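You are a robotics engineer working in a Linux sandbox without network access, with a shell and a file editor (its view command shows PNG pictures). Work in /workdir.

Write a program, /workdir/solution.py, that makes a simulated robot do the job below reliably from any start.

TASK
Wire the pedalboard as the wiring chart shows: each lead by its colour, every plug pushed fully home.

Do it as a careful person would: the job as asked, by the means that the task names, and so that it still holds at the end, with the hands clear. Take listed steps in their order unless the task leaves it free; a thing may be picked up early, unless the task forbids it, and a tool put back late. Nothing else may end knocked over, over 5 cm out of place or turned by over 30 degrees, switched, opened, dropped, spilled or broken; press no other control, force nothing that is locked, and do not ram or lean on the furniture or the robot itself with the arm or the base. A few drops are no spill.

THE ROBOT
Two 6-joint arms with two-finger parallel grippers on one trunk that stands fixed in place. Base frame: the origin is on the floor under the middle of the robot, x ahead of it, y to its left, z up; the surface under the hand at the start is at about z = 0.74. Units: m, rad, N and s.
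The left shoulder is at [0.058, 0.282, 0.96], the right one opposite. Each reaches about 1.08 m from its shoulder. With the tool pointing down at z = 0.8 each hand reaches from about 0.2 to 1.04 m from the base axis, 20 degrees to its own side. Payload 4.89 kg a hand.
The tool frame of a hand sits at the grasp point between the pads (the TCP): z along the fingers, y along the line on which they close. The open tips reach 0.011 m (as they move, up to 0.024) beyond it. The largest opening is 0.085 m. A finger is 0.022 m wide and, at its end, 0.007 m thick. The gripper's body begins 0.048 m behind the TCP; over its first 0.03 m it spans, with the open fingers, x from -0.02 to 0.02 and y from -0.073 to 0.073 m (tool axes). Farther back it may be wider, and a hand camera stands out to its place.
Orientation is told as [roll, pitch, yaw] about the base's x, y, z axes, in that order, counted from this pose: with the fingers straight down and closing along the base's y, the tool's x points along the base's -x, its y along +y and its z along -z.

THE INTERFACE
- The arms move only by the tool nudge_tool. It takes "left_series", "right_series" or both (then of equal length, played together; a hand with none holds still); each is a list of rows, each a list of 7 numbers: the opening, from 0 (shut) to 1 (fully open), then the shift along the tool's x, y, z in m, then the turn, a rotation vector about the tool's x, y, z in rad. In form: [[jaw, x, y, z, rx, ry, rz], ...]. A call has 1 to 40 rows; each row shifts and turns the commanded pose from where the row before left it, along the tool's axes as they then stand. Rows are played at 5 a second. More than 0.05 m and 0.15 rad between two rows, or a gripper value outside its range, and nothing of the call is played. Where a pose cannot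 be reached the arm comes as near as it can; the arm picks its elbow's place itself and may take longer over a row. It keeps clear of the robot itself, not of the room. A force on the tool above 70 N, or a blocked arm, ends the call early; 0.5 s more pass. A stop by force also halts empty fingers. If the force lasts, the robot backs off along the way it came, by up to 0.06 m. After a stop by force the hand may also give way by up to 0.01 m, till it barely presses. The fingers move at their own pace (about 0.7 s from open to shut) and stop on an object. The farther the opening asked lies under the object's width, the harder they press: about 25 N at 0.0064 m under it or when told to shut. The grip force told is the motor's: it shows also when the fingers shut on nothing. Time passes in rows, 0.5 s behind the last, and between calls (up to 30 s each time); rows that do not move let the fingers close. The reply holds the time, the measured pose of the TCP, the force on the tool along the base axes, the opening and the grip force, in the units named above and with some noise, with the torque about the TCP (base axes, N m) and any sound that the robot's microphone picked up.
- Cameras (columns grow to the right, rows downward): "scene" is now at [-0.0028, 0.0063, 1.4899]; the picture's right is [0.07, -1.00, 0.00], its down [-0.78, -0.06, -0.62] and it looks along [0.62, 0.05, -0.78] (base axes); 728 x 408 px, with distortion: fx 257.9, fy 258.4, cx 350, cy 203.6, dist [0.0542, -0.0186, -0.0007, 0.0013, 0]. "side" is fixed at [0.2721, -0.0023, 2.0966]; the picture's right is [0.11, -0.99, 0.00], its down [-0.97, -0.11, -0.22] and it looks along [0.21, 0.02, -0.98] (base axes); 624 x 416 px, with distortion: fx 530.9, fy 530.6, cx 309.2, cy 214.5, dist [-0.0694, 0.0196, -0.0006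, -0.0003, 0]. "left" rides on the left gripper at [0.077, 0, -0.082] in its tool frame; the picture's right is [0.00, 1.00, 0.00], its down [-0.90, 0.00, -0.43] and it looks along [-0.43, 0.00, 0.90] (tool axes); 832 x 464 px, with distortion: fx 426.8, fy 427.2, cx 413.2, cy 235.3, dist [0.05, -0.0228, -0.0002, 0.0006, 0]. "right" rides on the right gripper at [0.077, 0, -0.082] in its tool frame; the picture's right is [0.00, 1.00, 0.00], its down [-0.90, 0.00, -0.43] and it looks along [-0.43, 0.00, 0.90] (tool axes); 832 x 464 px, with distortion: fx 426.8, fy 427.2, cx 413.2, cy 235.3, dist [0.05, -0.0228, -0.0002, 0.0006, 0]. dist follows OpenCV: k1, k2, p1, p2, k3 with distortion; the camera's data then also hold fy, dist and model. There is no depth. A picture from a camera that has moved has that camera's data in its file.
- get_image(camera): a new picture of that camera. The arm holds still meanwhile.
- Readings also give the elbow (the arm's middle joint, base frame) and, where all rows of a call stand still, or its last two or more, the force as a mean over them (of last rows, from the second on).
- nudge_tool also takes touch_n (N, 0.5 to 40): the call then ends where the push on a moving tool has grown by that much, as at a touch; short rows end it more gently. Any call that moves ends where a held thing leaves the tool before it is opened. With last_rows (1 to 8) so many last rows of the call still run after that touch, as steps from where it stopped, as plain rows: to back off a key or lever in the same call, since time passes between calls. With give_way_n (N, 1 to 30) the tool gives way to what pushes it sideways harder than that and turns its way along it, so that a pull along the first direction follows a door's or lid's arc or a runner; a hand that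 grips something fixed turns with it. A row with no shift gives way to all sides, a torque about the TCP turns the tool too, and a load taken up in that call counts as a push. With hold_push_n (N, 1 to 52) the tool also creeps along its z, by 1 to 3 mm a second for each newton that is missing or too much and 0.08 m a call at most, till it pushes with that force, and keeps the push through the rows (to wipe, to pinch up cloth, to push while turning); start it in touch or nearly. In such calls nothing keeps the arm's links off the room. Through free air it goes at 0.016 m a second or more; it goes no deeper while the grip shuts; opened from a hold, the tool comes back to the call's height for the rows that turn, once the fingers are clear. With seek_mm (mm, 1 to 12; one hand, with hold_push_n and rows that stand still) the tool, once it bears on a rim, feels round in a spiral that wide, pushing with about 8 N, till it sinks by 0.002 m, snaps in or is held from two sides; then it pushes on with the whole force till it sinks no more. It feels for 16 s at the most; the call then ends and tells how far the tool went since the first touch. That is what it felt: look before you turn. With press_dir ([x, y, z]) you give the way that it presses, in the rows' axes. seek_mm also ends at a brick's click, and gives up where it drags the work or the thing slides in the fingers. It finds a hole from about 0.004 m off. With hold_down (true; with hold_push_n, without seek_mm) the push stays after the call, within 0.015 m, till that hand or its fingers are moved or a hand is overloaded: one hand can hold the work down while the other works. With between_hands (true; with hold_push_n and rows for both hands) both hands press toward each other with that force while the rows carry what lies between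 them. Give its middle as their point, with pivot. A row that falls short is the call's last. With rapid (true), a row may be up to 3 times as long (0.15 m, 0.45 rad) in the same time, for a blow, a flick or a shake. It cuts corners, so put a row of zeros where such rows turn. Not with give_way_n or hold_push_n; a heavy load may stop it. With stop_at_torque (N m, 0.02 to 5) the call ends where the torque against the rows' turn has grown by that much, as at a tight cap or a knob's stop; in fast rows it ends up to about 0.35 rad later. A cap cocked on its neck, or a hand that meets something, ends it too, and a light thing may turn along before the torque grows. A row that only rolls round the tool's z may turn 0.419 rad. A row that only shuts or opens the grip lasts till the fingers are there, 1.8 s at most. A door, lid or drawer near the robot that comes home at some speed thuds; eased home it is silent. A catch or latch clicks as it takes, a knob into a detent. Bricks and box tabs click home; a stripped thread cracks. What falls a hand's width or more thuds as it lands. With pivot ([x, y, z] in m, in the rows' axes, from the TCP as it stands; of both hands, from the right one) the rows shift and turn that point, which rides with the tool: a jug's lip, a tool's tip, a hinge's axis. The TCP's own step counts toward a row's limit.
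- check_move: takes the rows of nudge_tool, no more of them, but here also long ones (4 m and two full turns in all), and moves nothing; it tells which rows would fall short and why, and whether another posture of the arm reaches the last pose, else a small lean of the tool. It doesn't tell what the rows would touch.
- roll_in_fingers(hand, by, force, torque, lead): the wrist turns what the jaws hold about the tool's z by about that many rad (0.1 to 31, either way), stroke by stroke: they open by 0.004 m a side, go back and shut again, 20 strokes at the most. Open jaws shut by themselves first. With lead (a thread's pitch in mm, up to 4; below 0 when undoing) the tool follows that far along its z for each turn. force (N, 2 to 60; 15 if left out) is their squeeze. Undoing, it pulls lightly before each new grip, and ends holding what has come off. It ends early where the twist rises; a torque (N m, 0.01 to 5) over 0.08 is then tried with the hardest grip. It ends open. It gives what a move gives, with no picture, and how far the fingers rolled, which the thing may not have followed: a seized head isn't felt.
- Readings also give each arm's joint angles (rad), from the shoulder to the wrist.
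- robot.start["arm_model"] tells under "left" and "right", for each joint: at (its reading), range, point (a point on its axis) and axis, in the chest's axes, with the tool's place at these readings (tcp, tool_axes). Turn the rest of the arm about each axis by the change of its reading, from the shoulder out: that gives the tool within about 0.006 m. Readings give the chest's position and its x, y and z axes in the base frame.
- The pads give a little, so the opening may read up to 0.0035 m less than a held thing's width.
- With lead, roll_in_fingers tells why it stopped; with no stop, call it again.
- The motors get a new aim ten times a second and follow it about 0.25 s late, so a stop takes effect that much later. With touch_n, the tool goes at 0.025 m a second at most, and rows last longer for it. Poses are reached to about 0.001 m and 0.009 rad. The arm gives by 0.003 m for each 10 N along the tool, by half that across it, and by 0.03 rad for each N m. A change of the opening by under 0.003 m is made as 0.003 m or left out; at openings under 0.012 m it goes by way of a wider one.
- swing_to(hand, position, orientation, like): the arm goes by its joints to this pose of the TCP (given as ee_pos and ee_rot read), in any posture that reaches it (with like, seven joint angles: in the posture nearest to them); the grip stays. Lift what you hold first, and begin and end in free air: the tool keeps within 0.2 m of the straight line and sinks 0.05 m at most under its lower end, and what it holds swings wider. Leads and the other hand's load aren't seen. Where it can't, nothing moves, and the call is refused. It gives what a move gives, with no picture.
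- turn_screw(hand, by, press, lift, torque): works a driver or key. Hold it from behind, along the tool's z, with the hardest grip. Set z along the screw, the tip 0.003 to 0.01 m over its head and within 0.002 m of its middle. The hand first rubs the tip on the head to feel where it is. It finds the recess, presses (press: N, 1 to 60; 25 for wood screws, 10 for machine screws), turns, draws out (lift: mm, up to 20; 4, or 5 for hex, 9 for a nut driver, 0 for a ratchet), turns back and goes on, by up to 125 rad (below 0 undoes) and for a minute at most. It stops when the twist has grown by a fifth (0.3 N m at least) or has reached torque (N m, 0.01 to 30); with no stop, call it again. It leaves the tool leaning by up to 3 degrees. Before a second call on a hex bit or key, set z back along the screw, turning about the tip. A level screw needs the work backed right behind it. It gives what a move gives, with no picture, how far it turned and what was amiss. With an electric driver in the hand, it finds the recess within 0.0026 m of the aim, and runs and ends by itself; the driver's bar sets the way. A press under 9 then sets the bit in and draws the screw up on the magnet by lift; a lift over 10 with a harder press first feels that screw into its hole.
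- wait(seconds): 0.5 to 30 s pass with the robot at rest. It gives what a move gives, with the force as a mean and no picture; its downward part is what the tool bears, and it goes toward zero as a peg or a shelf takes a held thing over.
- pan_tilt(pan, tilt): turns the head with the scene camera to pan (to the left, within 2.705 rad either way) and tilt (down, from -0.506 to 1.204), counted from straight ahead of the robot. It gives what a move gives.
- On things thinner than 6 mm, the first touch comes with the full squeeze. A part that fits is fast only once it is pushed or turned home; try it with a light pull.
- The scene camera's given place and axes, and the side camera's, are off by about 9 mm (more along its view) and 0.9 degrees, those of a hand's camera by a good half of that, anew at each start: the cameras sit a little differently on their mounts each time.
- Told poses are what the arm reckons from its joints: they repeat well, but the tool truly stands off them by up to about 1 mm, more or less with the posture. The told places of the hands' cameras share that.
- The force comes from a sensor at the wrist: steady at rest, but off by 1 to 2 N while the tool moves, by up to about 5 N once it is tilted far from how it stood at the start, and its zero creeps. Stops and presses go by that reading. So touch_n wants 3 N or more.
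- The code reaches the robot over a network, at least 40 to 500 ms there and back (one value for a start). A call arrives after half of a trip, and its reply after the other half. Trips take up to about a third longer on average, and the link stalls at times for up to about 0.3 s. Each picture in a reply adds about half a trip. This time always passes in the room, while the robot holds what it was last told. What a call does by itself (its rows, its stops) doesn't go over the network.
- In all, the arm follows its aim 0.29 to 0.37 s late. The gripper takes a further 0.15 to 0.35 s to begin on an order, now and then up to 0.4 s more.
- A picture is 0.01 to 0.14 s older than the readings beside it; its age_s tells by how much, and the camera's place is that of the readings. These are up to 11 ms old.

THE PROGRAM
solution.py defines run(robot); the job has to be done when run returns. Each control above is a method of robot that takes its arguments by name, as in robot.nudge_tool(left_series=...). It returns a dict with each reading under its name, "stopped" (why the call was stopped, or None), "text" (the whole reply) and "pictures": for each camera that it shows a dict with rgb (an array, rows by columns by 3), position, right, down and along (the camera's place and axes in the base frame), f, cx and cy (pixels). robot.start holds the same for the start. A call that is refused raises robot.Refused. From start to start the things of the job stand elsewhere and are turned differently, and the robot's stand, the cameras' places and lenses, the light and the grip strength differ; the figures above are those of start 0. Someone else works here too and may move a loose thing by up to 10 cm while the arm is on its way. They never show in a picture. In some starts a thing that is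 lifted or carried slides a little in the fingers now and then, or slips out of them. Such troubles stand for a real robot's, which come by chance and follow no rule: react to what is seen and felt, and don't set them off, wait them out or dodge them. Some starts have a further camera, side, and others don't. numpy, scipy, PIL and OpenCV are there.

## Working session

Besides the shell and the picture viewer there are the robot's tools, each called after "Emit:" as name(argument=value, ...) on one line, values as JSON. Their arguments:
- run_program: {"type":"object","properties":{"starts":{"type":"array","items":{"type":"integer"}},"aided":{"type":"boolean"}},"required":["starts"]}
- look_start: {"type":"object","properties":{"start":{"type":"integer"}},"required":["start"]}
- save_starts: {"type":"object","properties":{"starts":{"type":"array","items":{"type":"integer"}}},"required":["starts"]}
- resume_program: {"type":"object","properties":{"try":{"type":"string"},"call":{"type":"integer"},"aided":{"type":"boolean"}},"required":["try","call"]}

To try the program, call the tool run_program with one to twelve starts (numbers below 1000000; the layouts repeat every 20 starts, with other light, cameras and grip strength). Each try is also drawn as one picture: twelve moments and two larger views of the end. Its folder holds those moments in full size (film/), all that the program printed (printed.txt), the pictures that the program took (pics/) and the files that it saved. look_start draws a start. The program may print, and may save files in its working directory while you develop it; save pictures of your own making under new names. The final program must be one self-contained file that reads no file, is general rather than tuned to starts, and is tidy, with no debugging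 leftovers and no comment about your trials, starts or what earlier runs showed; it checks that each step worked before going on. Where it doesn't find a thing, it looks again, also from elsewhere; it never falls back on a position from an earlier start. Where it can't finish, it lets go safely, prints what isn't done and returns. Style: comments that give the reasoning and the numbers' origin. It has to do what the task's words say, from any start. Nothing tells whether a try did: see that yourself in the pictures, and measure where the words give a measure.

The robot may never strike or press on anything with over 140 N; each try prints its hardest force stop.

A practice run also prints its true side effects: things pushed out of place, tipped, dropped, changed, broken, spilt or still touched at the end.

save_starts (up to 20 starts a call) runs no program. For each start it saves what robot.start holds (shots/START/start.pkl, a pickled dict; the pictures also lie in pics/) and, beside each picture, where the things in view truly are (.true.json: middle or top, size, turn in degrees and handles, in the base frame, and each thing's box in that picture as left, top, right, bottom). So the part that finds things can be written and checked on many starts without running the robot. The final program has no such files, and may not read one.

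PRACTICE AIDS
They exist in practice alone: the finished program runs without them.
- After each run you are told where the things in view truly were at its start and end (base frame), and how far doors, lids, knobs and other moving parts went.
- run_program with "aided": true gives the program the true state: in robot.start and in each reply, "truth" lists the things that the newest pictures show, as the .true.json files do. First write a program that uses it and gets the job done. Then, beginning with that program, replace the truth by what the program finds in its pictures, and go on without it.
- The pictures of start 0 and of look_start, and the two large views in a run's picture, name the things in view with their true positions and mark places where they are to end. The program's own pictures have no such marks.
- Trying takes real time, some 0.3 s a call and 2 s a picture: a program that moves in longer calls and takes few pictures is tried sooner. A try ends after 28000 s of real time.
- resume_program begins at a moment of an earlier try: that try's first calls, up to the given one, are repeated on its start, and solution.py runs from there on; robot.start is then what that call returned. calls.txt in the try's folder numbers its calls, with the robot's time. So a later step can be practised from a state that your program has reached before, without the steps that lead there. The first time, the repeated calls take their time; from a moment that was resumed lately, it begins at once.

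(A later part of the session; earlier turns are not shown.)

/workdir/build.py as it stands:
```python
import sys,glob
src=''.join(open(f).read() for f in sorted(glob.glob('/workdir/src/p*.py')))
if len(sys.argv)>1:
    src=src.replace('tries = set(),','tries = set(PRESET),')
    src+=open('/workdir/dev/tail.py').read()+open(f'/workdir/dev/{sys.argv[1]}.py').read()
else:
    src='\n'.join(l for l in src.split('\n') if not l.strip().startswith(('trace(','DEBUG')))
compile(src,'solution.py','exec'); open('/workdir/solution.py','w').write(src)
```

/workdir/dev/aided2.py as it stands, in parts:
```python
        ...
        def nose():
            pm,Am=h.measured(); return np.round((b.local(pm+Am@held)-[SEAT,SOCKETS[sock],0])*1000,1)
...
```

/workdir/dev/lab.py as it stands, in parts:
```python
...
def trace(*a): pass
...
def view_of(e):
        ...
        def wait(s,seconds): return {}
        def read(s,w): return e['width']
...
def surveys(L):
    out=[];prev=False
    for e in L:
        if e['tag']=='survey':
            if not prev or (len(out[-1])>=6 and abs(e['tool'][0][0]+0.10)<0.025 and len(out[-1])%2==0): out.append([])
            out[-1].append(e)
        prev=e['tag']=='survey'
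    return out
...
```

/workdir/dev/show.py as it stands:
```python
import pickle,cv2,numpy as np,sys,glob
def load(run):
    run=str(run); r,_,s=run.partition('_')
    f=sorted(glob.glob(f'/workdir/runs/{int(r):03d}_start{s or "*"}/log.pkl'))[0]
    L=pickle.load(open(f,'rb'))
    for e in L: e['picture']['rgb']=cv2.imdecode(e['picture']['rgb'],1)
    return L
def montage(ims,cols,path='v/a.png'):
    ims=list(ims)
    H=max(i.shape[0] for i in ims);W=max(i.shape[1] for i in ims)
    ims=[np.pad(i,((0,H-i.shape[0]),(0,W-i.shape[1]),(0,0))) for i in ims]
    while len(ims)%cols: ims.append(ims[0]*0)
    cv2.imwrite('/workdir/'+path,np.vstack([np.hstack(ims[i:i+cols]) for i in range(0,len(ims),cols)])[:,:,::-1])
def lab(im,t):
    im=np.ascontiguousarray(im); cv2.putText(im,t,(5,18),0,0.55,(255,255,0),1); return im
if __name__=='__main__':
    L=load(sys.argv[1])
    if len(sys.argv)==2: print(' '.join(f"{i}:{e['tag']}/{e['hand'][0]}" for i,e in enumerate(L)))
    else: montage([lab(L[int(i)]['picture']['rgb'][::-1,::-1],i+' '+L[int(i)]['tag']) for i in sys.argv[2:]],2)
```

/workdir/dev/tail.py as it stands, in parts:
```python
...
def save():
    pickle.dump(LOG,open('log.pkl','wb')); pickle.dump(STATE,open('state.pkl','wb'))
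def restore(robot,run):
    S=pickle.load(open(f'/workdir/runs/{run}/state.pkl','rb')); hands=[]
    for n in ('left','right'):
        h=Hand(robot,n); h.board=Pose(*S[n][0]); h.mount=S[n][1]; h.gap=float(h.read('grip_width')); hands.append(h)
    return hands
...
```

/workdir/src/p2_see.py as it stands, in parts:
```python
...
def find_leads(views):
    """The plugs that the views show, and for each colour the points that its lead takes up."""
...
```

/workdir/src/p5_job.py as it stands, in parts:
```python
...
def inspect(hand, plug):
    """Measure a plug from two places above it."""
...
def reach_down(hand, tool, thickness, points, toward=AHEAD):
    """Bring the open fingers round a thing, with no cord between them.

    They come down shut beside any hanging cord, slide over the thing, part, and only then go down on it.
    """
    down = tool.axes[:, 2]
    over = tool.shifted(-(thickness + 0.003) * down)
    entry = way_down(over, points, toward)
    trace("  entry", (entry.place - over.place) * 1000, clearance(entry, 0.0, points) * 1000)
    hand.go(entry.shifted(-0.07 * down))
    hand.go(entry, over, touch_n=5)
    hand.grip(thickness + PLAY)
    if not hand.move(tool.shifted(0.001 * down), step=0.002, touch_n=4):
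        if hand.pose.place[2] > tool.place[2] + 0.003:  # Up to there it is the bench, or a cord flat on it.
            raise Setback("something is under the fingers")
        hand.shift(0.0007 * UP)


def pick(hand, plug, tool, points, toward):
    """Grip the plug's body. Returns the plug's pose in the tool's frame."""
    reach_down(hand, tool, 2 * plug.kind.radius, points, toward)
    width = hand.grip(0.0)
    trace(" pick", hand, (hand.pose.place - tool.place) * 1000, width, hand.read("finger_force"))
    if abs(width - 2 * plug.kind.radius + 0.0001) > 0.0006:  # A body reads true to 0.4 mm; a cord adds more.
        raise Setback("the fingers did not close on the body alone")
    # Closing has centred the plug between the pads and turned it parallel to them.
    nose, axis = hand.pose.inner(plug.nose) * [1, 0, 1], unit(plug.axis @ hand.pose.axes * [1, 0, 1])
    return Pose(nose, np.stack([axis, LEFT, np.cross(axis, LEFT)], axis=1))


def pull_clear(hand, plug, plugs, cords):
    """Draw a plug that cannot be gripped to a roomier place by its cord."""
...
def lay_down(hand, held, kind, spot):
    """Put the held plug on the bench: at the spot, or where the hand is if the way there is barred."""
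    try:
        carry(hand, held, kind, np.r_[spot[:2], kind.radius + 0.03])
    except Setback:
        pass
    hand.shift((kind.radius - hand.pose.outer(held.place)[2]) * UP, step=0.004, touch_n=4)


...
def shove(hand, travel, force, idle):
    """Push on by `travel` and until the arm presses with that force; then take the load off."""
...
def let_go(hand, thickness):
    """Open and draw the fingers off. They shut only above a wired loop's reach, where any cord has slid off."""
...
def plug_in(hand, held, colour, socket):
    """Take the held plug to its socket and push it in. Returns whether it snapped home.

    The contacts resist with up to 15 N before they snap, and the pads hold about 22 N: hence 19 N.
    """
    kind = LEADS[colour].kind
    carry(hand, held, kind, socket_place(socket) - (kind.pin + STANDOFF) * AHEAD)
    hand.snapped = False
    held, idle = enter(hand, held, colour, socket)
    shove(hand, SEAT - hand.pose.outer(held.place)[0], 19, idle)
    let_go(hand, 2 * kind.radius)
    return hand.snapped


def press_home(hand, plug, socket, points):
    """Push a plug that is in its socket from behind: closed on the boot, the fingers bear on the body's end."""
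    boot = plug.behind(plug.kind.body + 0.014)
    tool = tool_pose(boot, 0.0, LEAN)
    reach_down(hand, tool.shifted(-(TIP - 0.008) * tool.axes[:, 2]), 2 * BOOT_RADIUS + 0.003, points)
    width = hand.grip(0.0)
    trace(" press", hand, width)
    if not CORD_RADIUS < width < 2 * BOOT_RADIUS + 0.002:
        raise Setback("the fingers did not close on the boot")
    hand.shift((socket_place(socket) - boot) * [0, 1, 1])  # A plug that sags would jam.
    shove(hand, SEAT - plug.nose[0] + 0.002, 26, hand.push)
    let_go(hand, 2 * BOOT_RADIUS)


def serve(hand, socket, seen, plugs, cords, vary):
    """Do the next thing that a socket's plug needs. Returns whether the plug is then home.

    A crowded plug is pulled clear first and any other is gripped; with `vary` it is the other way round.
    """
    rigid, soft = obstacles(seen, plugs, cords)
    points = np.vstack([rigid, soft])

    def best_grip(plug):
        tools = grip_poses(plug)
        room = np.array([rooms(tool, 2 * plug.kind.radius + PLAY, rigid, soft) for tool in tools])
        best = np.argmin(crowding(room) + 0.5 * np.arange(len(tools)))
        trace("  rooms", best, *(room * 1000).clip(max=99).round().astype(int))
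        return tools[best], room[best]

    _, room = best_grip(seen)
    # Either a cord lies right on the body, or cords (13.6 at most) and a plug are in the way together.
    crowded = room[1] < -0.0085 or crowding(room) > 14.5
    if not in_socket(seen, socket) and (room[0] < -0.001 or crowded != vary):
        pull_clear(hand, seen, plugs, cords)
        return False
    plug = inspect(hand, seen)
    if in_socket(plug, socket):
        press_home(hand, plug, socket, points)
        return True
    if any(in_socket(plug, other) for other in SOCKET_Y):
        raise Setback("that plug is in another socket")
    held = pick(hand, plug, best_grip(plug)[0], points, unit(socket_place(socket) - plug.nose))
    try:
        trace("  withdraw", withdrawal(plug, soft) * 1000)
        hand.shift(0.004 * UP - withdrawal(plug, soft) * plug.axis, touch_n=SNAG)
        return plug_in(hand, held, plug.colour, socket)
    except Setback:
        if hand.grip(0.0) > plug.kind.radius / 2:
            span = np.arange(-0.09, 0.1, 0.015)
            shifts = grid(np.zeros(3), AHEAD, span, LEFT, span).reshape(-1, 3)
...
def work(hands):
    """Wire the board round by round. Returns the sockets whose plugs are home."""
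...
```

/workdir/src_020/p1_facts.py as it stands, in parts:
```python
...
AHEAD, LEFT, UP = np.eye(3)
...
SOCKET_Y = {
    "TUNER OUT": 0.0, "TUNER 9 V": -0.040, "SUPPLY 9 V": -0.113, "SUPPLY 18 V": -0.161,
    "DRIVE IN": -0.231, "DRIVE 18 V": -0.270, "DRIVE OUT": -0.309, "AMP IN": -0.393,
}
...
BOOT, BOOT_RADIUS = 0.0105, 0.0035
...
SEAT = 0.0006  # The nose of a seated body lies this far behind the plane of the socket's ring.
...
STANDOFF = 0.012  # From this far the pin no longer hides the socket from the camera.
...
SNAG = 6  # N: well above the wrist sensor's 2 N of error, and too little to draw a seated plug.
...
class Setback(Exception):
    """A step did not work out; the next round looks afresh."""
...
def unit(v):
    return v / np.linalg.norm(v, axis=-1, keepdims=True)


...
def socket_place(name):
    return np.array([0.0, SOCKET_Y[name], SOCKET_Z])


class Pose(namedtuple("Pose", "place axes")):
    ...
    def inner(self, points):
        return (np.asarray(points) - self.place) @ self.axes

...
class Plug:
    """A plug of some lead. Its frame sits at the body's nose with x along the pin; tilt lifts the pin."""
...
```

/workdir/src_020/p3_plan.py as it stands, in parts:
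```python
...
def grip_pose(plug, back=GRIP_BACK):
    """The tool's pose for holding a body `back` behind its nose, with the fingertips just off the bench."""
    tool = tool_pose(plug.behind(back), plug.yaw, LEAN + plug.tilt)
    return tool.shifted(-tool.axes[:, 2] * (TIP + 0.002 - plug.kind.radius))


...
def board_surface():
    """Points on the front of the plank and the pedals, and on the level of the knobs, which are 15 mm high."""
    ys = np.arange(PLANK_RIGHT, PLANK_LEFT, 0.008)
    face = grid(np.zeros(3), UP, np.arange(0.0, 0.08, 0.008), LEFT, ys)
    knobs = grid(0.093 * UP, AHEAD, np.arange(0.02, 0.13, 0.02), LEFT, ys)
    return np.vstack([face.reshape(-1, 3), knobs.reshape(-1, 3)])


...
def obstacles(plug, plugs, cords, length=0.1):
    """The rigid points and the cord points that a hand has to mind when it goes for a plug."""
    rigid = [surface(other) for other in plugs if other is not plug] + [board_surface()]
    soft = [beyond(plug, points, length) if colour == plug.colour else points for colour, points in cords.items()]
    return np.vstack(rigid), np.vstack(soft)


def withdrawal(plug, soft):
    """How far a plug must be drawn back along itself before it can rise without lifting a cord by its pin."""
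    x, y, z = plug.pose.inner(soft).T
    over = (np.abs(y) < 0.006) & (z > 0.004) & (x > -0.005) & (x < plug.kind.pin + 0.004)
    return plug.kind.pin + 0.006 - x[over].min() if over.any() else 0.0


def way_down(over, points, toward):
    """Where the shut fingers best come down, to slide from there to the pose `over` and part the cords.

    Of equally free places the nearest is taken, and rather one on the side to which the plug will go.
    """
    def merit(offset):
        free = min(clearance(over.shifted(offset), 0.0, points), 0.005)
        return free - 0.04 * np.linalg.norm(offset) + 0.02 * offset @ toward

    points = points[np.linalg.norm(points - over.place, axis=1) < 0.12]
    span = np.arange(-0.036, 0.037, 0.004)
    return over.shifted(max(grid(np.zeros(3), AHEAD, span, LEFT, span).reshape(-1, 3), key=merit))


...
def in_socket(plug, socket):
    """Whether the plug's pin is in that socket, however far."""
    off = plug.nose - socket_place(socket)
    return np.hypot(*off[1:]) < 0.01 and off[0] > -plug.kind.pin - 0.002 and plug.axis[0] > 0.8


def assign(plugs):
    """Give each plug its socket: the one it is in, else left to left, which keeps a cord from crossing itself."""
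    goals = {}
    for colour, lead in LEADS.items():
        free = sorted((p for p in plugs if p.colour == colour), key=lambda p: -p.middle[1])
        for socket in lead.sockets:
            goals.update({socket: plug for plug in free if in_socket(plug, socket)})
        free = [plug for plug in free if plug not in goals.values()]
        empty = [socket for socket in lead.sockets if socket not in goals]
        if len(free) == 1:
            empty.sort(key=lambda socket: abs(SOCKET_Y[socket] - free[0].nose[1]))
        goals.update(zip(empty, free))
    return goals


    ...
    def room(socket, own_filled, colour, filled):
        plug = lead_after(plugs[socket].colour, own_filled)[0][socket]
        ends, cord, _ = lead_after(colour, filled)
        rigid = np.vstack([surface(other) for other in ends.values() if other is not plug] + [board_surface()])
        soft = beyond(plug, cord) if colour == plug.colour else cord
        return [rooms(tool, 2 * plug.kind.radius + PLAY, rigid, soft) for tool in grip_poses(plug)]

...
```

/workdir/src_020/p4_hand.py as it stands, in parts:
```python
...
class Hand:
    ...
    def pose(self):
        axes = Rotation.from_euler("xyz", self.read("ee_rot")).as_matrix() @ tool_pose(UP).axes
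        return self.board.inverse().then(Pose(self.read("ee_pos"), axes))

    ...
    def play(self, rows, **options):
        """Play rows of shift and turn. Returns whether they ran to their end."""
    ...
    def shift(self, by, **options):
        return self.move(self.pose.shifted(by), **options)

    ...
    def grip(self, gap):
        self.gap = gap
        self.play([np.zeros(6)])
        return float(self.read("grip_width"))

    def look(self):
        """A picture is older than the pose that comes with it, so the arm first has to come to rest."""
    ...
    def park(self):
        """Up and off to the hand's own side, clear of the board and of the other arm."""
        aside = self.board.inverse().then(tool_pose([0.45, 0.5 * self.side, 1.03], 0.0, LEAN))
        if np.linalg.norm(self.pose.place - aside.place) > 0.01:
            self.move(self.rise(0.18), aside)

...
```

View /workdir/v/a.png

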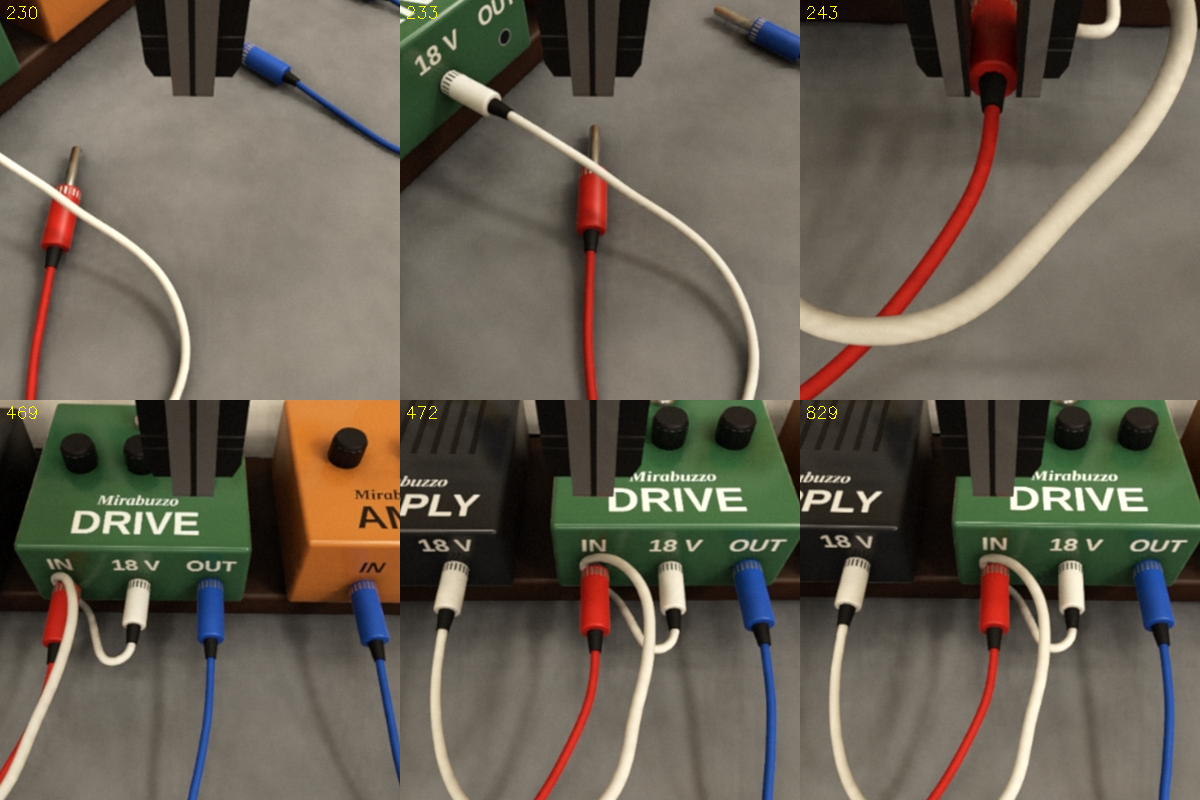

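```bash
cd /workdir; cp -r src src_026; python3 - <<'E'
p='src/p3_plan.py'; s=open(p).read()
old=s[s.index('def withdrawal'):s.index('def way_down')]
new='''def withdrawal(plug, soft, entry):
    """How far a plug must be drawn back along itself before it can rise without lifting a cord by its pin.

    Every cord ahead of the place where the fingers came down counts, since they sweep it on to the pin.
    """
    x, y, z = plug.pose.inner(soft).T
    over = (np.abs(y) < 0.006) & (z > 0.004) & (x > plug.pose.inner(entry)[0]) & (x < plug.kind.pin + 0.004)
    return plug.kind.pin + 0.006 - x[over].min() if over.any() else 0.0


'''
s=s.replace(old,new); open(p,'w').write(s)

p='src/p5_job.py'; s=open(p).read()
def rep(a,b):
    global s
    assert s.count(a)==1,a
    s=s.replace(a,b)
rep('''    """Bring the open fingers round a thing, with no cord between them.
''','''    """Bring the open fingers round a thing, with no cord between them. Returns where they came down.
''')
rep('''        hand.shift(0.0007 * UP)

''','''        hand.shift(0.0007 * UP)
    return entry.place

''')
rep('''def pick(hand, plug, tool, points, toward):
    """Grip the plug's body. Returns the plug's pose in the tool's frame."""
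    reach_down(hand, tool, 2 * plug.kind.radius, points, toward)
    width = hand.grip(0.0)
    trace(" pick", hand, (hand.pose.place - tool.place) * 1000, width, hand.read("finger_force"))
''','''def grasp(hand, plug):
    """Shut the fingers on the plug's body. Returns the plug's pose in the tool's frame."""
    width = hand.grip(0.0)
    trace(" pick", hand, width, hand.read("finger_force"))
''')
rep('''    """Push a plug that is in its socket from behind: closed on the boot, the fingers bear on the body's end."""
''','''    """Push a plug that is in its socket from behind: closed on the boot, the fingers bear on the body's end.

    Returns whether it snapped home.
    """
''')
rep('''    shove(hand, SEAT - plug.nose[0] + 0.002, 26, hand.push)
    let_go(hand, 2 * BOOT_RADIUS)
''','''    hand.snapped = False
    shove(hand, SEAT - plug.nose[0] + 0.002, 26, hand.push)
    let_go(hand, 2 * BOOT_RADIUS)
    return hand.snapped
''')
rep('''    A crowded plug is pulled clear first and any other is gripped; with `vary` it is the other way round.
''','''    A crowded plug is pulled clear first and any other is gripped; with `vary` it is the other way round.
    One that stands out of its socket is pressed home; with `vary` it is drawn out, as a cord may be in the gap.
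''')
a=s.index('    if not in_socket(seen, socket) and (room[0]'); b=s.index('    except Setback:\n        if hand.grip(0.0) > plug.kind.radius / 2')
s=s[:a]+'''    if not lodged(seen) and (room[0] < -0.001 or crowded != vary):
        pull_clear(hand, seen, plugs, cords)
        return False
    plug = inspect(hand, seen)
    nearly_home = plug.nose[0] > SEAT - 0.0015  # The snap comes 1 mm before the stop, so none is left to hear.
    if in_socket(plug, socket) and (nearly_home or not vary):
        return press_home(hand, plug, socket, points) or nearly_home
    entry = reach_down(hand, best_grip(plug)[0], 2 * plug.kind.radius, points, unit(socket_place(socket) - plug.tail))
    held = grasp(hand, plug)
    try:
        if lodged(plug):  # A socket holds with about 10 N. A cord slides off the pin within a loop's depth.
            hand.shift(-0.13 * AHEAD, touch_n=18)
            raise Setback("the plug would not go home and has been drawn out")
        trace("  withdraw", withdrawal(plug, soft, entry) * 1000)
        hand.shift(0.004 * UP - withdrawal(plug, soft, entry) * plug.axis, touch_n=SNAG)
        return plug_in(hand, held, plug.colour, socket)
'''+s[b:]
s=s.replace("unit(socket_place(socket) - plug.tail))","unit(socket_place(socket) - plug.nose))")
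open(p,'w').write(s)

p='src/p3_plan.py'; s=open(p).read()
rep('''def assign(plugs):''','''def lodged(plug):
    return any(in_socket(plug, socket) for socket in SOCKET_Y)


def assign(plugs):''')
open(p,'w').write(s)
E
sed -n '/^def serve/,/^# ---/p' src/p5_job.py
python3 - <<'E'
import glob,os
ns=sorted(int(os.path.basename(f).split('_')[0]) for f in glob.glob('/workdir/runs/026_start482167/pics/*.png')); ns=[n for n in ns if n]
g=[l.split()[0] for l in open('/workdir/runs/026_start482167/calls.txt') if 'get_image' in l]
print(len(ns),len(g),{n:c for n,c in zip(ns,g) if n in (191,209,450,488)})
E
```

```text
def serve(hand, socket, seen, plugs, cords, vary):
    """Do the next thing that a socket's plug needs. Returns whether the plug is then home.

    A crowded plug is pulled clear first and any other is gripped; with `vary` it is the other way round.
    One that stands out of its socket is pressed home; with `vary` it is drawn out, as a cord may be in the gap.
    """
    rigid, soft = obstacles(seen, plugs, cords)
    points = np.vstack([rigid, soft])

    def best_grip(plug):
        tools = grip_poses(plug)
        room = np.array([rooms(tool, 2 * plug.kind.radius + PLAY, rigid, soft) for tool in tools])
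        best = np.argmin(crowding(room) + 0.5 * np.arange(len(tools)))
        trace("  rooms", best, *(room * 1000).clip(max=99).round().astype(int))
        return tools[best], room[best]

    _, room = best_grip(seen)
    # Either a cord lies right on the body, or cords (13.6 at most) and a plug are in the way together.
    crowded = room[1] < -0.0085 or crowding(room) > 14.5
    if not lodged(seen) and (room[0] < -0.001 or crowded != vary):
        pull_clear(hand, seen, plugs, cords)
        return False
    plug = inspect(hand, seen)
    nearly_home = plug.nose[0] > SEAT - 0.0015  # The snap comes 1 mm before the stop, so none is left to hear.
    if in_socket(plug, socket) and (nearly_home or not vary):
        return press_home(hand, plug, socket, points) or nearly_home
    entry = reach_down(hand, best_grip(plug)[0], 2 * plug.kind.radius, points, unit(socket_place(socket) - plug.nose))
    held = grasp(hand, plug)
    try:
        if lodged(plug):  # A socket holds with about 10 N. A cord slides off the pin within a loop's depth.
            hand.shift(-0.13 * AHEAD, touch_n=18)
            raise Setback("the plug would not go home and has been drawn out")
        trace("  withdraw", withdrawal(plug, soft, entry) * 1000)
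        hand.shift(0.004 * UP - withdrawal(plug, soft, entry) * plug.axis, touch_n=SNAG)
        return plug_in(hand, held, plug.colour, socket)
    except Setback:
        if hand.grip(0.0) > plug.kind.radius / 2:
            span = np.arange(-0.09, 0.1, 0.015)
            shifts = grid(np.zeros(3), AHEAD, span, LEFT, span).reshape(-1, 3)
            lay_down(hand, held, plug.kind, plug.nose + shifts[spot_costs(seen, plugs, cords, 0.0, shifts).argmin()])
        raise


# ---------------------------------------------------------------- the whole job
177 177 {191: '162', 209: '178', 450: '404', 488: '441'}
```

```bash
cd /workdir; cat > dev/x5.py <<'E'
import io,contextlib
def run(robot):
    hands=restore(robot,'026_start482167'); PRESET.extend(s for s in SOCKET_Y if s!='DRIVE IN')
    buf=io.StringIO()
    try:
        with contextlib.redirect_stdout(buf):
            for h in hands: h.reply=robot.wait(seconds=0.5)
            print(len(work(hands)))
    finally:
        save(); open('trace.txt','w').write(buf.getvalue())
        print('\n'.join(l[:110] for l in buf.getvalue().split('\n') if not l.startswith(('  matches','  rooms','  ready',' check','  entered',' sight',' inspect'))))
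E
python3 build.py x5; sed -n '172,178p;398,404p' runs/026_start482167/calls.txt | tr '\n' ';'
```

```text
172 279.9 s nudge_tool;173 282.0 s nudge_tool;174 283.5 s nudge_tool;175 284.8 s nudge_tool;176 286.5 s nudge_tool;177 287.6 s wait;178 287.7 s get_image;398 647.0 s nudge_tool;399 648.2 s nudge_tool;400 649.7 s nudge_tool;401 651.2 s nudge_tool;402 652.7 s nudge_tool;403 653.8 s wait;404 653.9 s get_image;
```

Emit:
resume_program(try="026_start482167", call=402)

```text
start 482167: the program ran to its end; ended at 909 s after 183 calls; force stops 0; side effects: none; picture: runs/027_start482167/film.png
truly, at the start (base frame, m): yellow lead middle [0.717, 0.341, 0.743]; yellow plug middle [0.837, 0.366, 0.746], turned -108.0 degrees; yellow plug middle [0.8, 0.251, 0.746], turned -108.0 degrees; red lead middle [0.69, -0.063, 0.744]; red plug middle [0.779, 0.034, 0.747], turned -67.0 degrees; red plug middle [0.819, -0.077, 0.747], turned -71.0 degrees; white lead middle [0.712, 0.046, 0.743]; white plug middle [0.817, 0.112, 0.746], turned -86.0 degrees; white plug middle [0.819, -0.008, 0.746], turned -86.0 degrees; blue lead middle [0.657, -0.255, 0.743]; blue plug middle [0.781, -0.213, 0.747], turned -99.0 degrees; blue plug middle [0.763, -0.332, 0.747], turned -99.0 degrees
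truly, at the end (base frame, m): yellow lead middle [0.765, 0.141, 0.761]; yellow plug middle [0.87, 0.18, 0.781], turned -90.0 degrees; yellow plug middle [0.87, 0.107, 0.781], turned -90.0 degrees; red lead middle [0.776, 0.105, 0.76]; red plug middle [0.876, 0.22, 0.781], turned -90.0 degrees; red plug middle [0.876, -0.011, 0.781], turned -90.0 degrees; white lead middle [0.809, -0.001, 0.777]; white plug middle [0.87, 0.059, 0.781], turned -90.0 degrees; white plug middle [0.87, -0.05, 0.781], turned -90.0 degrees; blue lead middle [0.761, -0.13, 0.76]; blue plug middle [0.876, -0.089, 0.781], turned -90.0 degrees; blue plug middle [0.876, -0.173, 0.781], turned -90.0 degrees; wiring chart middle [1.105, -0.004, 0.885], turned -92.0 degrees
round 8 7 [(2.8, 'DRIVE IN')]
DRIVE IN r@676 r[  -3.8 -231.4   42.3] y-0.2 t-0.7
  entry [4. 8. 0.] 6.211
 press r@698 0.0072
  shoved [ -49.4 -230.1   55.4] [-35.1  -4.9   6.2] False -2.448
round 8 7 [(6.3, 'DRIVE IN')]
DRIVE IN r@726 r[  -3.7 -231.4   42.3] y0.0 t-0.2
  entry [4. 8. 0.] 5.878
 press r@750 0.0068
  shoved [ -50.5 -230.1   55.1] [-34.   -4.6   6.2] False -2.748
round 8 7 [(8.7, 'DRIVE IN')]
DRIVE IN r@778 r[  -3.6 -231.3   41.9] y-0.3 t-0.8
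  entry [-0. -0.  0.] 10.57
 pick r@802 0.014 33.6
  short [ 35.4 -14.9   4.1] [ -40.3 -231.5   59.4] stopped in row 2 (right hand): the force on the tool change
DRIVE IN: the plug would not go home and has been drawn out
round 8 7 [(12.1, 'DRIVE IN')]
DRIVE IN r@830 r[ -13.1 -231.    42.1] y0.2 t0.0
  entry [4. 4. 0.] 5.99
 press r@855 0.0072
  shoved [ -48.7 -230.    55.7] [-28.1  -2.7   2.8] True -0.8625
round 8 8 []
8
```

```bash
cd /workdir; cat > /tmp/a.py <<'E'
exec(open('/workdir/dev/lab.py').read())
L=load('27_482167')
I=[e for e in L if e['tag']=='inspect']; C=[e for e in L if e['tag']=='standing_out']
montage([e['picture']['rgb'][::-1,::-1][60:460,216:616] for e in I[-2:]+C[-1:]+C[1:2]],4)
E
python3 /tmp/a.py; cat > dev/x6.py <<'E'
def run(robot):
    hands=restore(robot,'026_start482167')
    for h in hands: h.reply=robot.wait(seconds=0.5); h.park()
    for h,c,s,dx in ((hands[1],'red','DRIVE IN',-0.004),(hands[1],'blue','AMP IN',0)):
        plug=inspect(h,Plug(c,socket_place(s)+dx*AHEAD))
        reach_down(h,grip_pose(plug,0.025),0.014,board_surface()); held=grasp(h,plug)
        x0=h.pose.place[0]; h.reply=robot.wait(seconds=0.5); f0=h.read('wrist_force'); out=[]
        for i in range(16):
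            h.play([np.r_[h.pose.axes.T@(-0.003*AHEAD),0,0,0]])
            out.append('%.0f:%s'%((h.pose.place[0]-x0)*1000,(h.read('wrist_force')-f0).round().astype(int).tolist()))
        print(s,' '.join(out)); h.look()
        let_go(h,0.012); h.park()
    save()
E
python3 build.py x6
```

```text
(no output)
```

View /workdir/v/a.png

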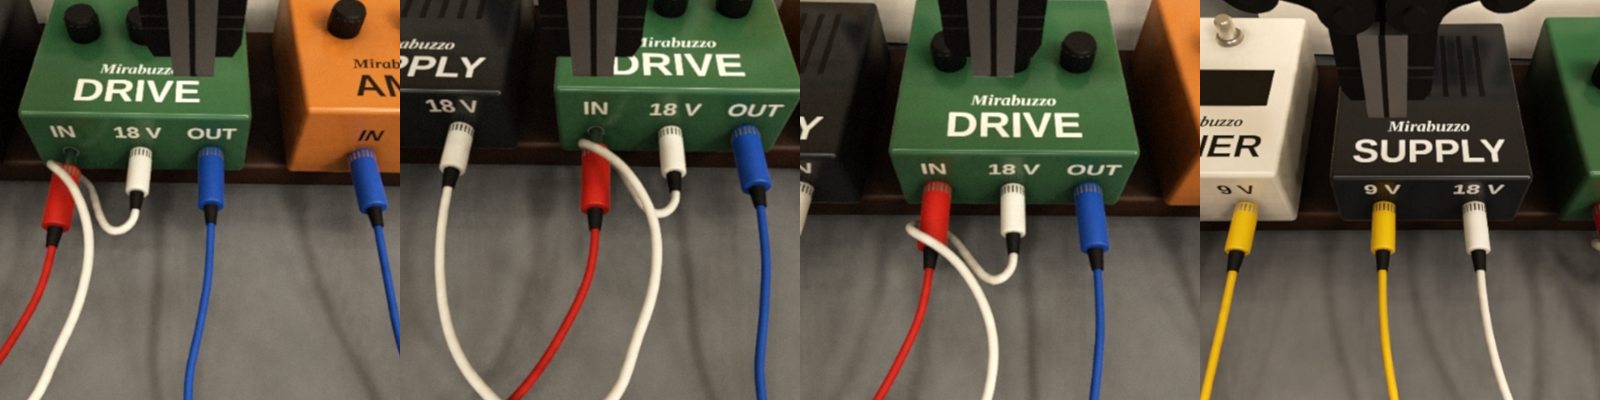

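Emit:
resume_program(try="026_start482167", call=402)

```text
start 482167: the program ran to its end; ended at 747 s after 73 calls; force stops 0; side effects: none; picture: runs/028_start482167/film.png
truly, at the start (base frame, m): yellow lead middle [0.717, 0.341, 0.743]; yellow plug middle [0.837, 0.366, 0.746], turned -108.0 degrees; yellow plug middle [0.8, 0.251, 0.746], turned -108.0 degrees; red lead middle [0.69, -0.063, 0.744]; red plug middle [0.779, 0.034, 0.747], turned -67.0 degrees; red plug middle [0.819, -0.077, 0.747], turned -71.0 degrees; white lead middle [0.712, 0.046, 0.743]; white plug middle [0.817, 0.112, 0.746], turned -86.0 degrees; white plug middle [0.819, -0.008, 0.746], turned -86.0 degrees; blue lead middle [0.657, -0.255, 0.743]; blue plug middle [0.781, -0.213, 0.747], turned -99.0 degrees; blue plug middle [0.763, -0.332, 0.747], turned -99.0 degrees
truly, at the end (base frame, m): yellow lead middle [0.764, 0.146, 0.763]; yellow plug middle [0.87, 0.18, 0.781], turned -90.0 degrees; yellow plug middle [0.87, 0.107, 0.781], turned -90.0 degrees; red lead middle [0.753, 0.132, 0.752]; red plug middle [0.876, 0.22, 0.781], turned -90.0 degrees; red plug middle [0.827, -0.017, 0.747], turned -130.0 degrees; white lead middle [0.807, -0.003, 0.78]; white plug middle [0.87, 0.059, 0.781], turned -90.0 degrees; white plug middle [0.87, -0.05, 0.781], turned -91.0 degrees; blue lead middle [0.74, -0.121, 0.753]; blue plug middle [0.876, -0.089, 0.781], turned -90.0 degrees; blue plug middle [0.831, -0.192, 0.747], turned -97.0 degrees
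 inspect r@666 r[  -2.5 -231.6   41.6] y-0.4 t-0.0 0.7211
  entry [-0. -0.  0.] 15.78
 pick r@676 0.0137 34.2
DRIVE IN -1:[6, 2, 0] -3:[9, 2, 0] -6:[9, 4, -1] -11:[3, 2, -1] -13:[4, 2, 0] -17:[1, 1, -1] -20:[1, 1, 0] -24:[0, 1, 0] -27:[1, 1, 0] -29:[1, 0, 0] -32:[1, 1, 0] -36:[1, 1, 0] -39:[1, 1, 0] -42:[0, 1, -1] -45:[0, 1, -1] -48:[0, 0, -1]
 inspect r@710 b[  -0.5 -393.4   41.9] y0.1 t-0.3 0.9522
  entry [-0. -0.  0.] 13.87
 pick r@721 0.0137 33.6
AMP IN -0:[7, 1, 0] -3:[10, 1, 0] -5:[10, 1, 0] -9:[10, 1, 0] -14:[4, 1, 0] -17:[4, 0, 0] -21:[1, -1, 0] -23:[1, 0, 0] -27:[1, -1, 0] -30:[2, -1, 0] -33:[1, -1, -1] -36:[1, -1, 0] -39:[1, -1, 0] -42:[1, -1, 0] -45:[0, -1, 0] -48:[1, -2, 0]
```

```bash
cd /workdir; python3 - <<'E'
p='src/p5_job.py'; s=open(p).read()
old='''        if lodged(plug):  # A socket holds with about 10 N. A cord slides off the pin within a loop's depth.
            hand.shift(-0.13 * AHEAD, touch_n=18)
'''
new='''        if lodged(plug):
            hand.shift(-(plug.kind.pin + STANDOFF) * AHEAD, step=0.003)  # The socket holds with about 10 N.
'''
assert old in s; s=s.replace(old,new); open(p,'w').write(s)
E
python3 build.py x5
```

```text
(no output)
```

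Emit:
resume_program(try="026_start482167", call=402)

```text
start 482167: the program ran to its end; ended at 1354 s after 468 calls; force stops 0; side effects: none; picture: runs/029_start482167/film.png
truly, at the start (base frame, m): yellow lead middle [0.717, 0.341, 0.743]; yellow plug middle [0.837, 0.366, 0.746], turned -108.0 degrees; yellow plug middle [0.8, 0.251, 0.746], turned -108.0 degrees; red lead middle [0.69, -0.063, 0.744]; red plug middle [0.779, 0.034, 0.747], turned -67.0 degrees; red plug middle [0.819, -0.077, 0.747], turned -71.0 degrees; white lead middle [0.712, 0.046, 0.743]; white plug middle [0.817, 0.112, 0.746], turned -86.0 degrees; white plug middle [0.819, -0.008, 0.746], turned -86.0 degrees; blue lead middle [0.657, -0.255, 0.743]; blue plug middle [0.781, -0.213, 0.747], turned -99.0 degrees; blue plug middle [0.763, -0.332, 0.747], turned -99.0 degrees
truly, at the end (base frame, m): yellow lead middle [0.765, 0.143, 0.76]; yellow plug middle [0.87, 0.18, 0.781], turned -90.0 degrees; yellow plug middle [0.87, 0.107, 0.781], turned -90.0 degrees; red lead middle [0.773, 0.106, 0.766]; red plug middle [0.876, 0.22, 0.781], turned -90.0 degrees; red plug middle [0.873, -0.011, 0.781], turned -90.0 degrees; white lead middle [0.822, -0.005, 0.791]; white plug middle [0.87, 0.059, 0.781], turned -90.0 degrees; white plug middle [0.869, -0.049, 0.781], turned -93.0 degrees; blue lead middle [0.761, -0.13, 0.76]; blue plug middle [0.876, -0.089, 0.781], turned -90.0 degrees; blue plug middle [0.876, -0.173, 0.781], turned -90.0 degrees; wiring chart middle [1.105, -0.004, 0.885], turned -92.0 degrees
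round 8 7 [(1.9, 'DRIVE IN')]
DRIVE IN r@676 r[  -3.8 -231.4   42.3] y-0.2 t-0.6
  entry [4. 8. 0.] 5.866
 press r@698 0.0068
  shoved [ -50.1 -230.3   56.3] [-34.3  -5.6   7.4] False -2.233
round 8 7 [(4.8, 'DRIVE IN')]
DRIVE IN r@728 r[  -3.9 -231.3   42.3] y-0.4 t-0.2
  entry [-0. -0.  0.] 10.56
 press r@752 0.0072
  shoved [ -50.7 -230.2   56.1] [-34.4  -4.6   4.7] False -2.966
round 8 7 [(8.8, 'DRIVE IN')]
DRIVE IN r@782 r[  -3.6 -231.3   41.9] y-0.0 t-0.4
  entry [ 4. -0.  0.] 5.242
 pick r@806 0.0137 33.9
DRIVE IN: the plug would not go home and has been drawn out
round 8 7 [(9.1, 'DRIVE IN')]
DRIVE IN r@843 r[ -49.9 -224.7    8.9] y-24.1 t0.1
  entry [-0. -0.  0.] 15.85
 pick r@869 0.0137 33.7
  withdraw 21.53
  shoved [ -21.1 -230.4   60.2] [-28.7  -2.8   3.9] False -3.094
round 8 7 [(14.7, 'DRIVE IN')]
DRIVE IN r@914 r[  -4.2 -230.9   42.7] y0.3 t-1.1
  entry [-0. -0.  0.] 10.23
 press r@939 0.0072
  shoved [ -50.  -230.5   55.1] [-34.7  -2.1   5.2] False -2.08
round 8 7 [(17.7, 'DRIVE IN')]
DRIVE IN r@966 r[  -3.8 -231.    42. ] y0.3 t-1.1
  entry [-0.  4.  0.] 6.732
 pick r@993 0.0137 33.8
DRIVE IN: the plug would not go home and has been drawn out
round 8 7 [(18.1, 'DRIVE IN')]
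DRIVE IN r@1029 r[ -51.3 -224.9    8.9] y-26.4 t-0.0
  entry [-0. -0.  0.] 19.69
 pick r@1053 0.0137 33.4
  withdraw 16.73
  shoved [ -20.3 -230.9   60.1] [-26.3  -4.    3.5] False -2.167
round 8 7 [(23.7, 'DRIVE IN')]
DRIVE IN r@1095 r[  -4.2 -230.7   42.7] y0.9 t-1.3
  entry [-0. -0.  0.] 9.024
 press r@1119 0.0072
  shoved [ -50.1 -230.3   55.8] [-33.6  -4.6   7.1] False -2.607
round 8 7 [(27.2, 'DRIVE IN')]
DRIVE IN r@1146 r[  -4.3 -230.9   42.6] y0.5 t-1.2
  entry [-4.  4.  0.] 6.198
 pick r@1171 0.0137 34.5
DRIVE IN: the plug would not go home and has been drawn out
round 8 7 [(27.1, 'DRIVE IN')]
DRIVE IN r@1206 r[ -52.3 -223.5    8.9] y-25.4 t0.0
  entry [-0. -0.  0.] 20.49
 pick r@1230 0.0137 33.9
  withdraw 14.4
  shoved [ -20.5 -230.8   60.4] [-30.3  -3.    2.9] False -2.969
round 8 7 [(32.7, 'DRIVE IN')]
DRIVE IN r@1275 r[  -4.  -230.7   42.6] y0.8 t-1.1
  entry [-0. -0.  0.] 8.871
 press r@1300 0.0072
  shoved [ -50.5 -230.4   55.4] [-33.8  -4.3   5.9] False -2.631
round 8 7 []
7
```

Emit:
resume_program(try="026_start482167", call=176)

```text
start 482167: the program ran to its end; ended at 711 s after 264 calls; force stops 0; side effects: none; picture: runs/030_start482167/film.png
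truly, at the start (base frame, m): yellow lead middle [0.717, 0.341, 0.743]; yellow plug middle [0.837, 0.366, 0.746], turned -108.0 degrees; yellow plug middle [0.8, 0.251, 0.746], turned -108.0 degrees; red lead middle [0.69, -0.063, 0.744]; red plug middle [0.779, 0.034, 0.747], turned -67.0 degrees; red plug middle [0.819, -0.077, 0.747], turned -71.0 degrees; white lead middle [0.712, 0.046, 0.743]; white plug middle [0.817, 0.112, 0.746], turned -86.0 degrees; white plug middle [0.819, -0.008, 0.746], turned -86.0 degrees; blue lead middle [0.657, -0.255, 0.743]; blue plug middle [0.781, -0.213, 0.747], turned -99.0 degrees; blue plug middle [0.763, -0.332, 0.747], turned -99.0 degrees
truly, at the end (base frame, m): yellow lead middle [0.765, 0.141, 0.761]; yellow plug middle [0.87, 0.18, 0.781], turned -90.0 degrees; yellow plug middle [0.87, 0.107, 0.781], turned -90.0 degrees; red lead middle [0.776, 0.105, 0.759]; red plug middle [0.876, 0.22, 0.781], turned -90.0 degrees; red plug middle [0.876, -0.011, 0.781], turned -90.0 degrees; white lead middle [0.765, 0.005, 0.76]; white plug middle [0.87, 0.059, 0.781], turned -90.0 degrees; white plug middle [0.87, -0.05, 0.781], turned -90.0 degrees; blue lead middle [0.761, -0.13, 0.76]; blue plug middle [0.876, -0.089, 0.781], turned -90.0 degrees; blue plug middle [0.876, -0.173, 0.781], turned -90.0 degrees; wiring chart middle [1.105, -0.004, 0.885], turned -92.0 degrees
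round 8 3 [(5.4, 'DRIVE IN'), (5.4, 'DRIVE OUT'), (6.0, 'SUPPLY 9 V')]
DRIVE IN r@309 r[ -71.3 -283.6    8. ] y-57.5 t-1.7
  entry [ 8. 12.  0.] 6.251
 pick r@332 0.0137 33.7
  withdraw 60.02
  shoved [ -34.7 -230.8   59.5] [-15.1  -3.2   2. ] True 1.267
  shoved [ -34.7 -230.8   59.5] [-17.2  -3.8   3. ] True 1.267
round 8 4 [(3.2, 'DRIVE OUT'), (3.5, 'SUPPLY 9 V'), (10.8, 'AMP IN')]
DRIVE OUT r@382 b[ -95.  -433.7    8.2] y-9.0 t0.1
  entry [-0.  8.  0.] 5.126
 pick r@407 0.014 33.3
  withdraw 57.73
  shoved [ -35.  -308.5   59. ] [-18.2  -3.2   2.9] True 0.7187
round 8 5 [(5.5, 'AMP IN'), (5.8, 'SUPPLY 9 V'), (24.4, 'TUNER 9 V')]
AMP IN r@458 b[-116.1 -553.5    7.2] y-53.3 t-1.3
  entry [20. 12.  0.] 5.386
 pick r@484 0.0137 33.7
  withdraw 63.26
  shoved [ -27.  -392.3   60.4] [-21.3  -2.4   3.7] True -0.5012
round 8 6 [(3.0, 'SUPPLY 9 V'), (21.6, 'TUNER 9 V')]
SUPPLY 9 V l@538 y[-70.7  26.5   8. ] y-17.3 t0.3
  entry [16. -8.  0.] 6.001
 pick l@563 0.0121 34.0
  withdraw 0
  shoved [ -16.8 -112.3   62.2] [-16.7   1.1   2.5] True 0.4029
  shoved [ -16.8 -112.3   62.2] [-19.6   1.7   2.8] True 0.4029
round 8 7 [(2.7, 'TUNER 9 V')]
TUNER 9 V l@607 y[-35.9 145.8   6.5] y40.3 t0.1
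  entry [  8. -24.   0.] 4.99
 pick l@634 0.0121 28.9
  withdraw 46.03
  shoved [-17.3 -39.3  61.3] [-16.5   3.7   2.5] True 0.3829
  shoved [-17.2 -39.3  61.3] [-19.5   4.2   3.2] True 0.4829
round 8 8 []
8
```

```bash
cd /workdir; cat > /tmp/a.py <<'E'
exec(open('/workdir/dev/lab.py').read())
L=load('30_482167'); S=surveys(L)
ims=[]
for i,s in ((1,'DRIVE OUT'),(2,'AMP IN'),(4,'TUNER 9 V')):
    plugs,cords=find_leads([view_of(e) for e in S[i]]); P=assign(plugs); p=P[s]
    rigid,soft=obstacles(p,plugs,cords); q=p.pose.inner(soft)*1000
    q=q[(np.abs(q[:,1])<20)&(q[:,0]>-50)&(q[:,0]<40)]
    print(s,len(q),q.min(0),q.max(0),np.median(q,0))
    own=p.pose.inner(cords[p.colour])*1000; own=own[(np.abs(own[:,1])<20)&(own[:,0]>-45)&(own[:,0]<40)]
    im=np.zeros((300,400,3),np.uint8)
    for a,c in ((own,(90,90,90)),(q,(255,0,0))):
        for x,y,z in a: cv2.circle(im,(int(240+4*x),int(150-4*z)),2,c,-1); cv2.circle(im,(int(240+4*x),int(240-3*y)),2,c,-1)
    ims.append(im)
montage(ims,3)
E
python3 /tmp/a.py
```

```text
DRIVE OUT 1 [-22.    5.3  17.8] [-22.    5.3  17.8] [-22.    5.3  17.8]
AMP IN 96 [-45.   -3.7  -5.1] [ 5.8  3.1 34. ] [-30.9  -0.5  22.4]
TUNER 9 V 52 [-40.2  -4.7  19.5] [-18.7   2.7  31.6] [-30.4  -1.   23.5]
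```

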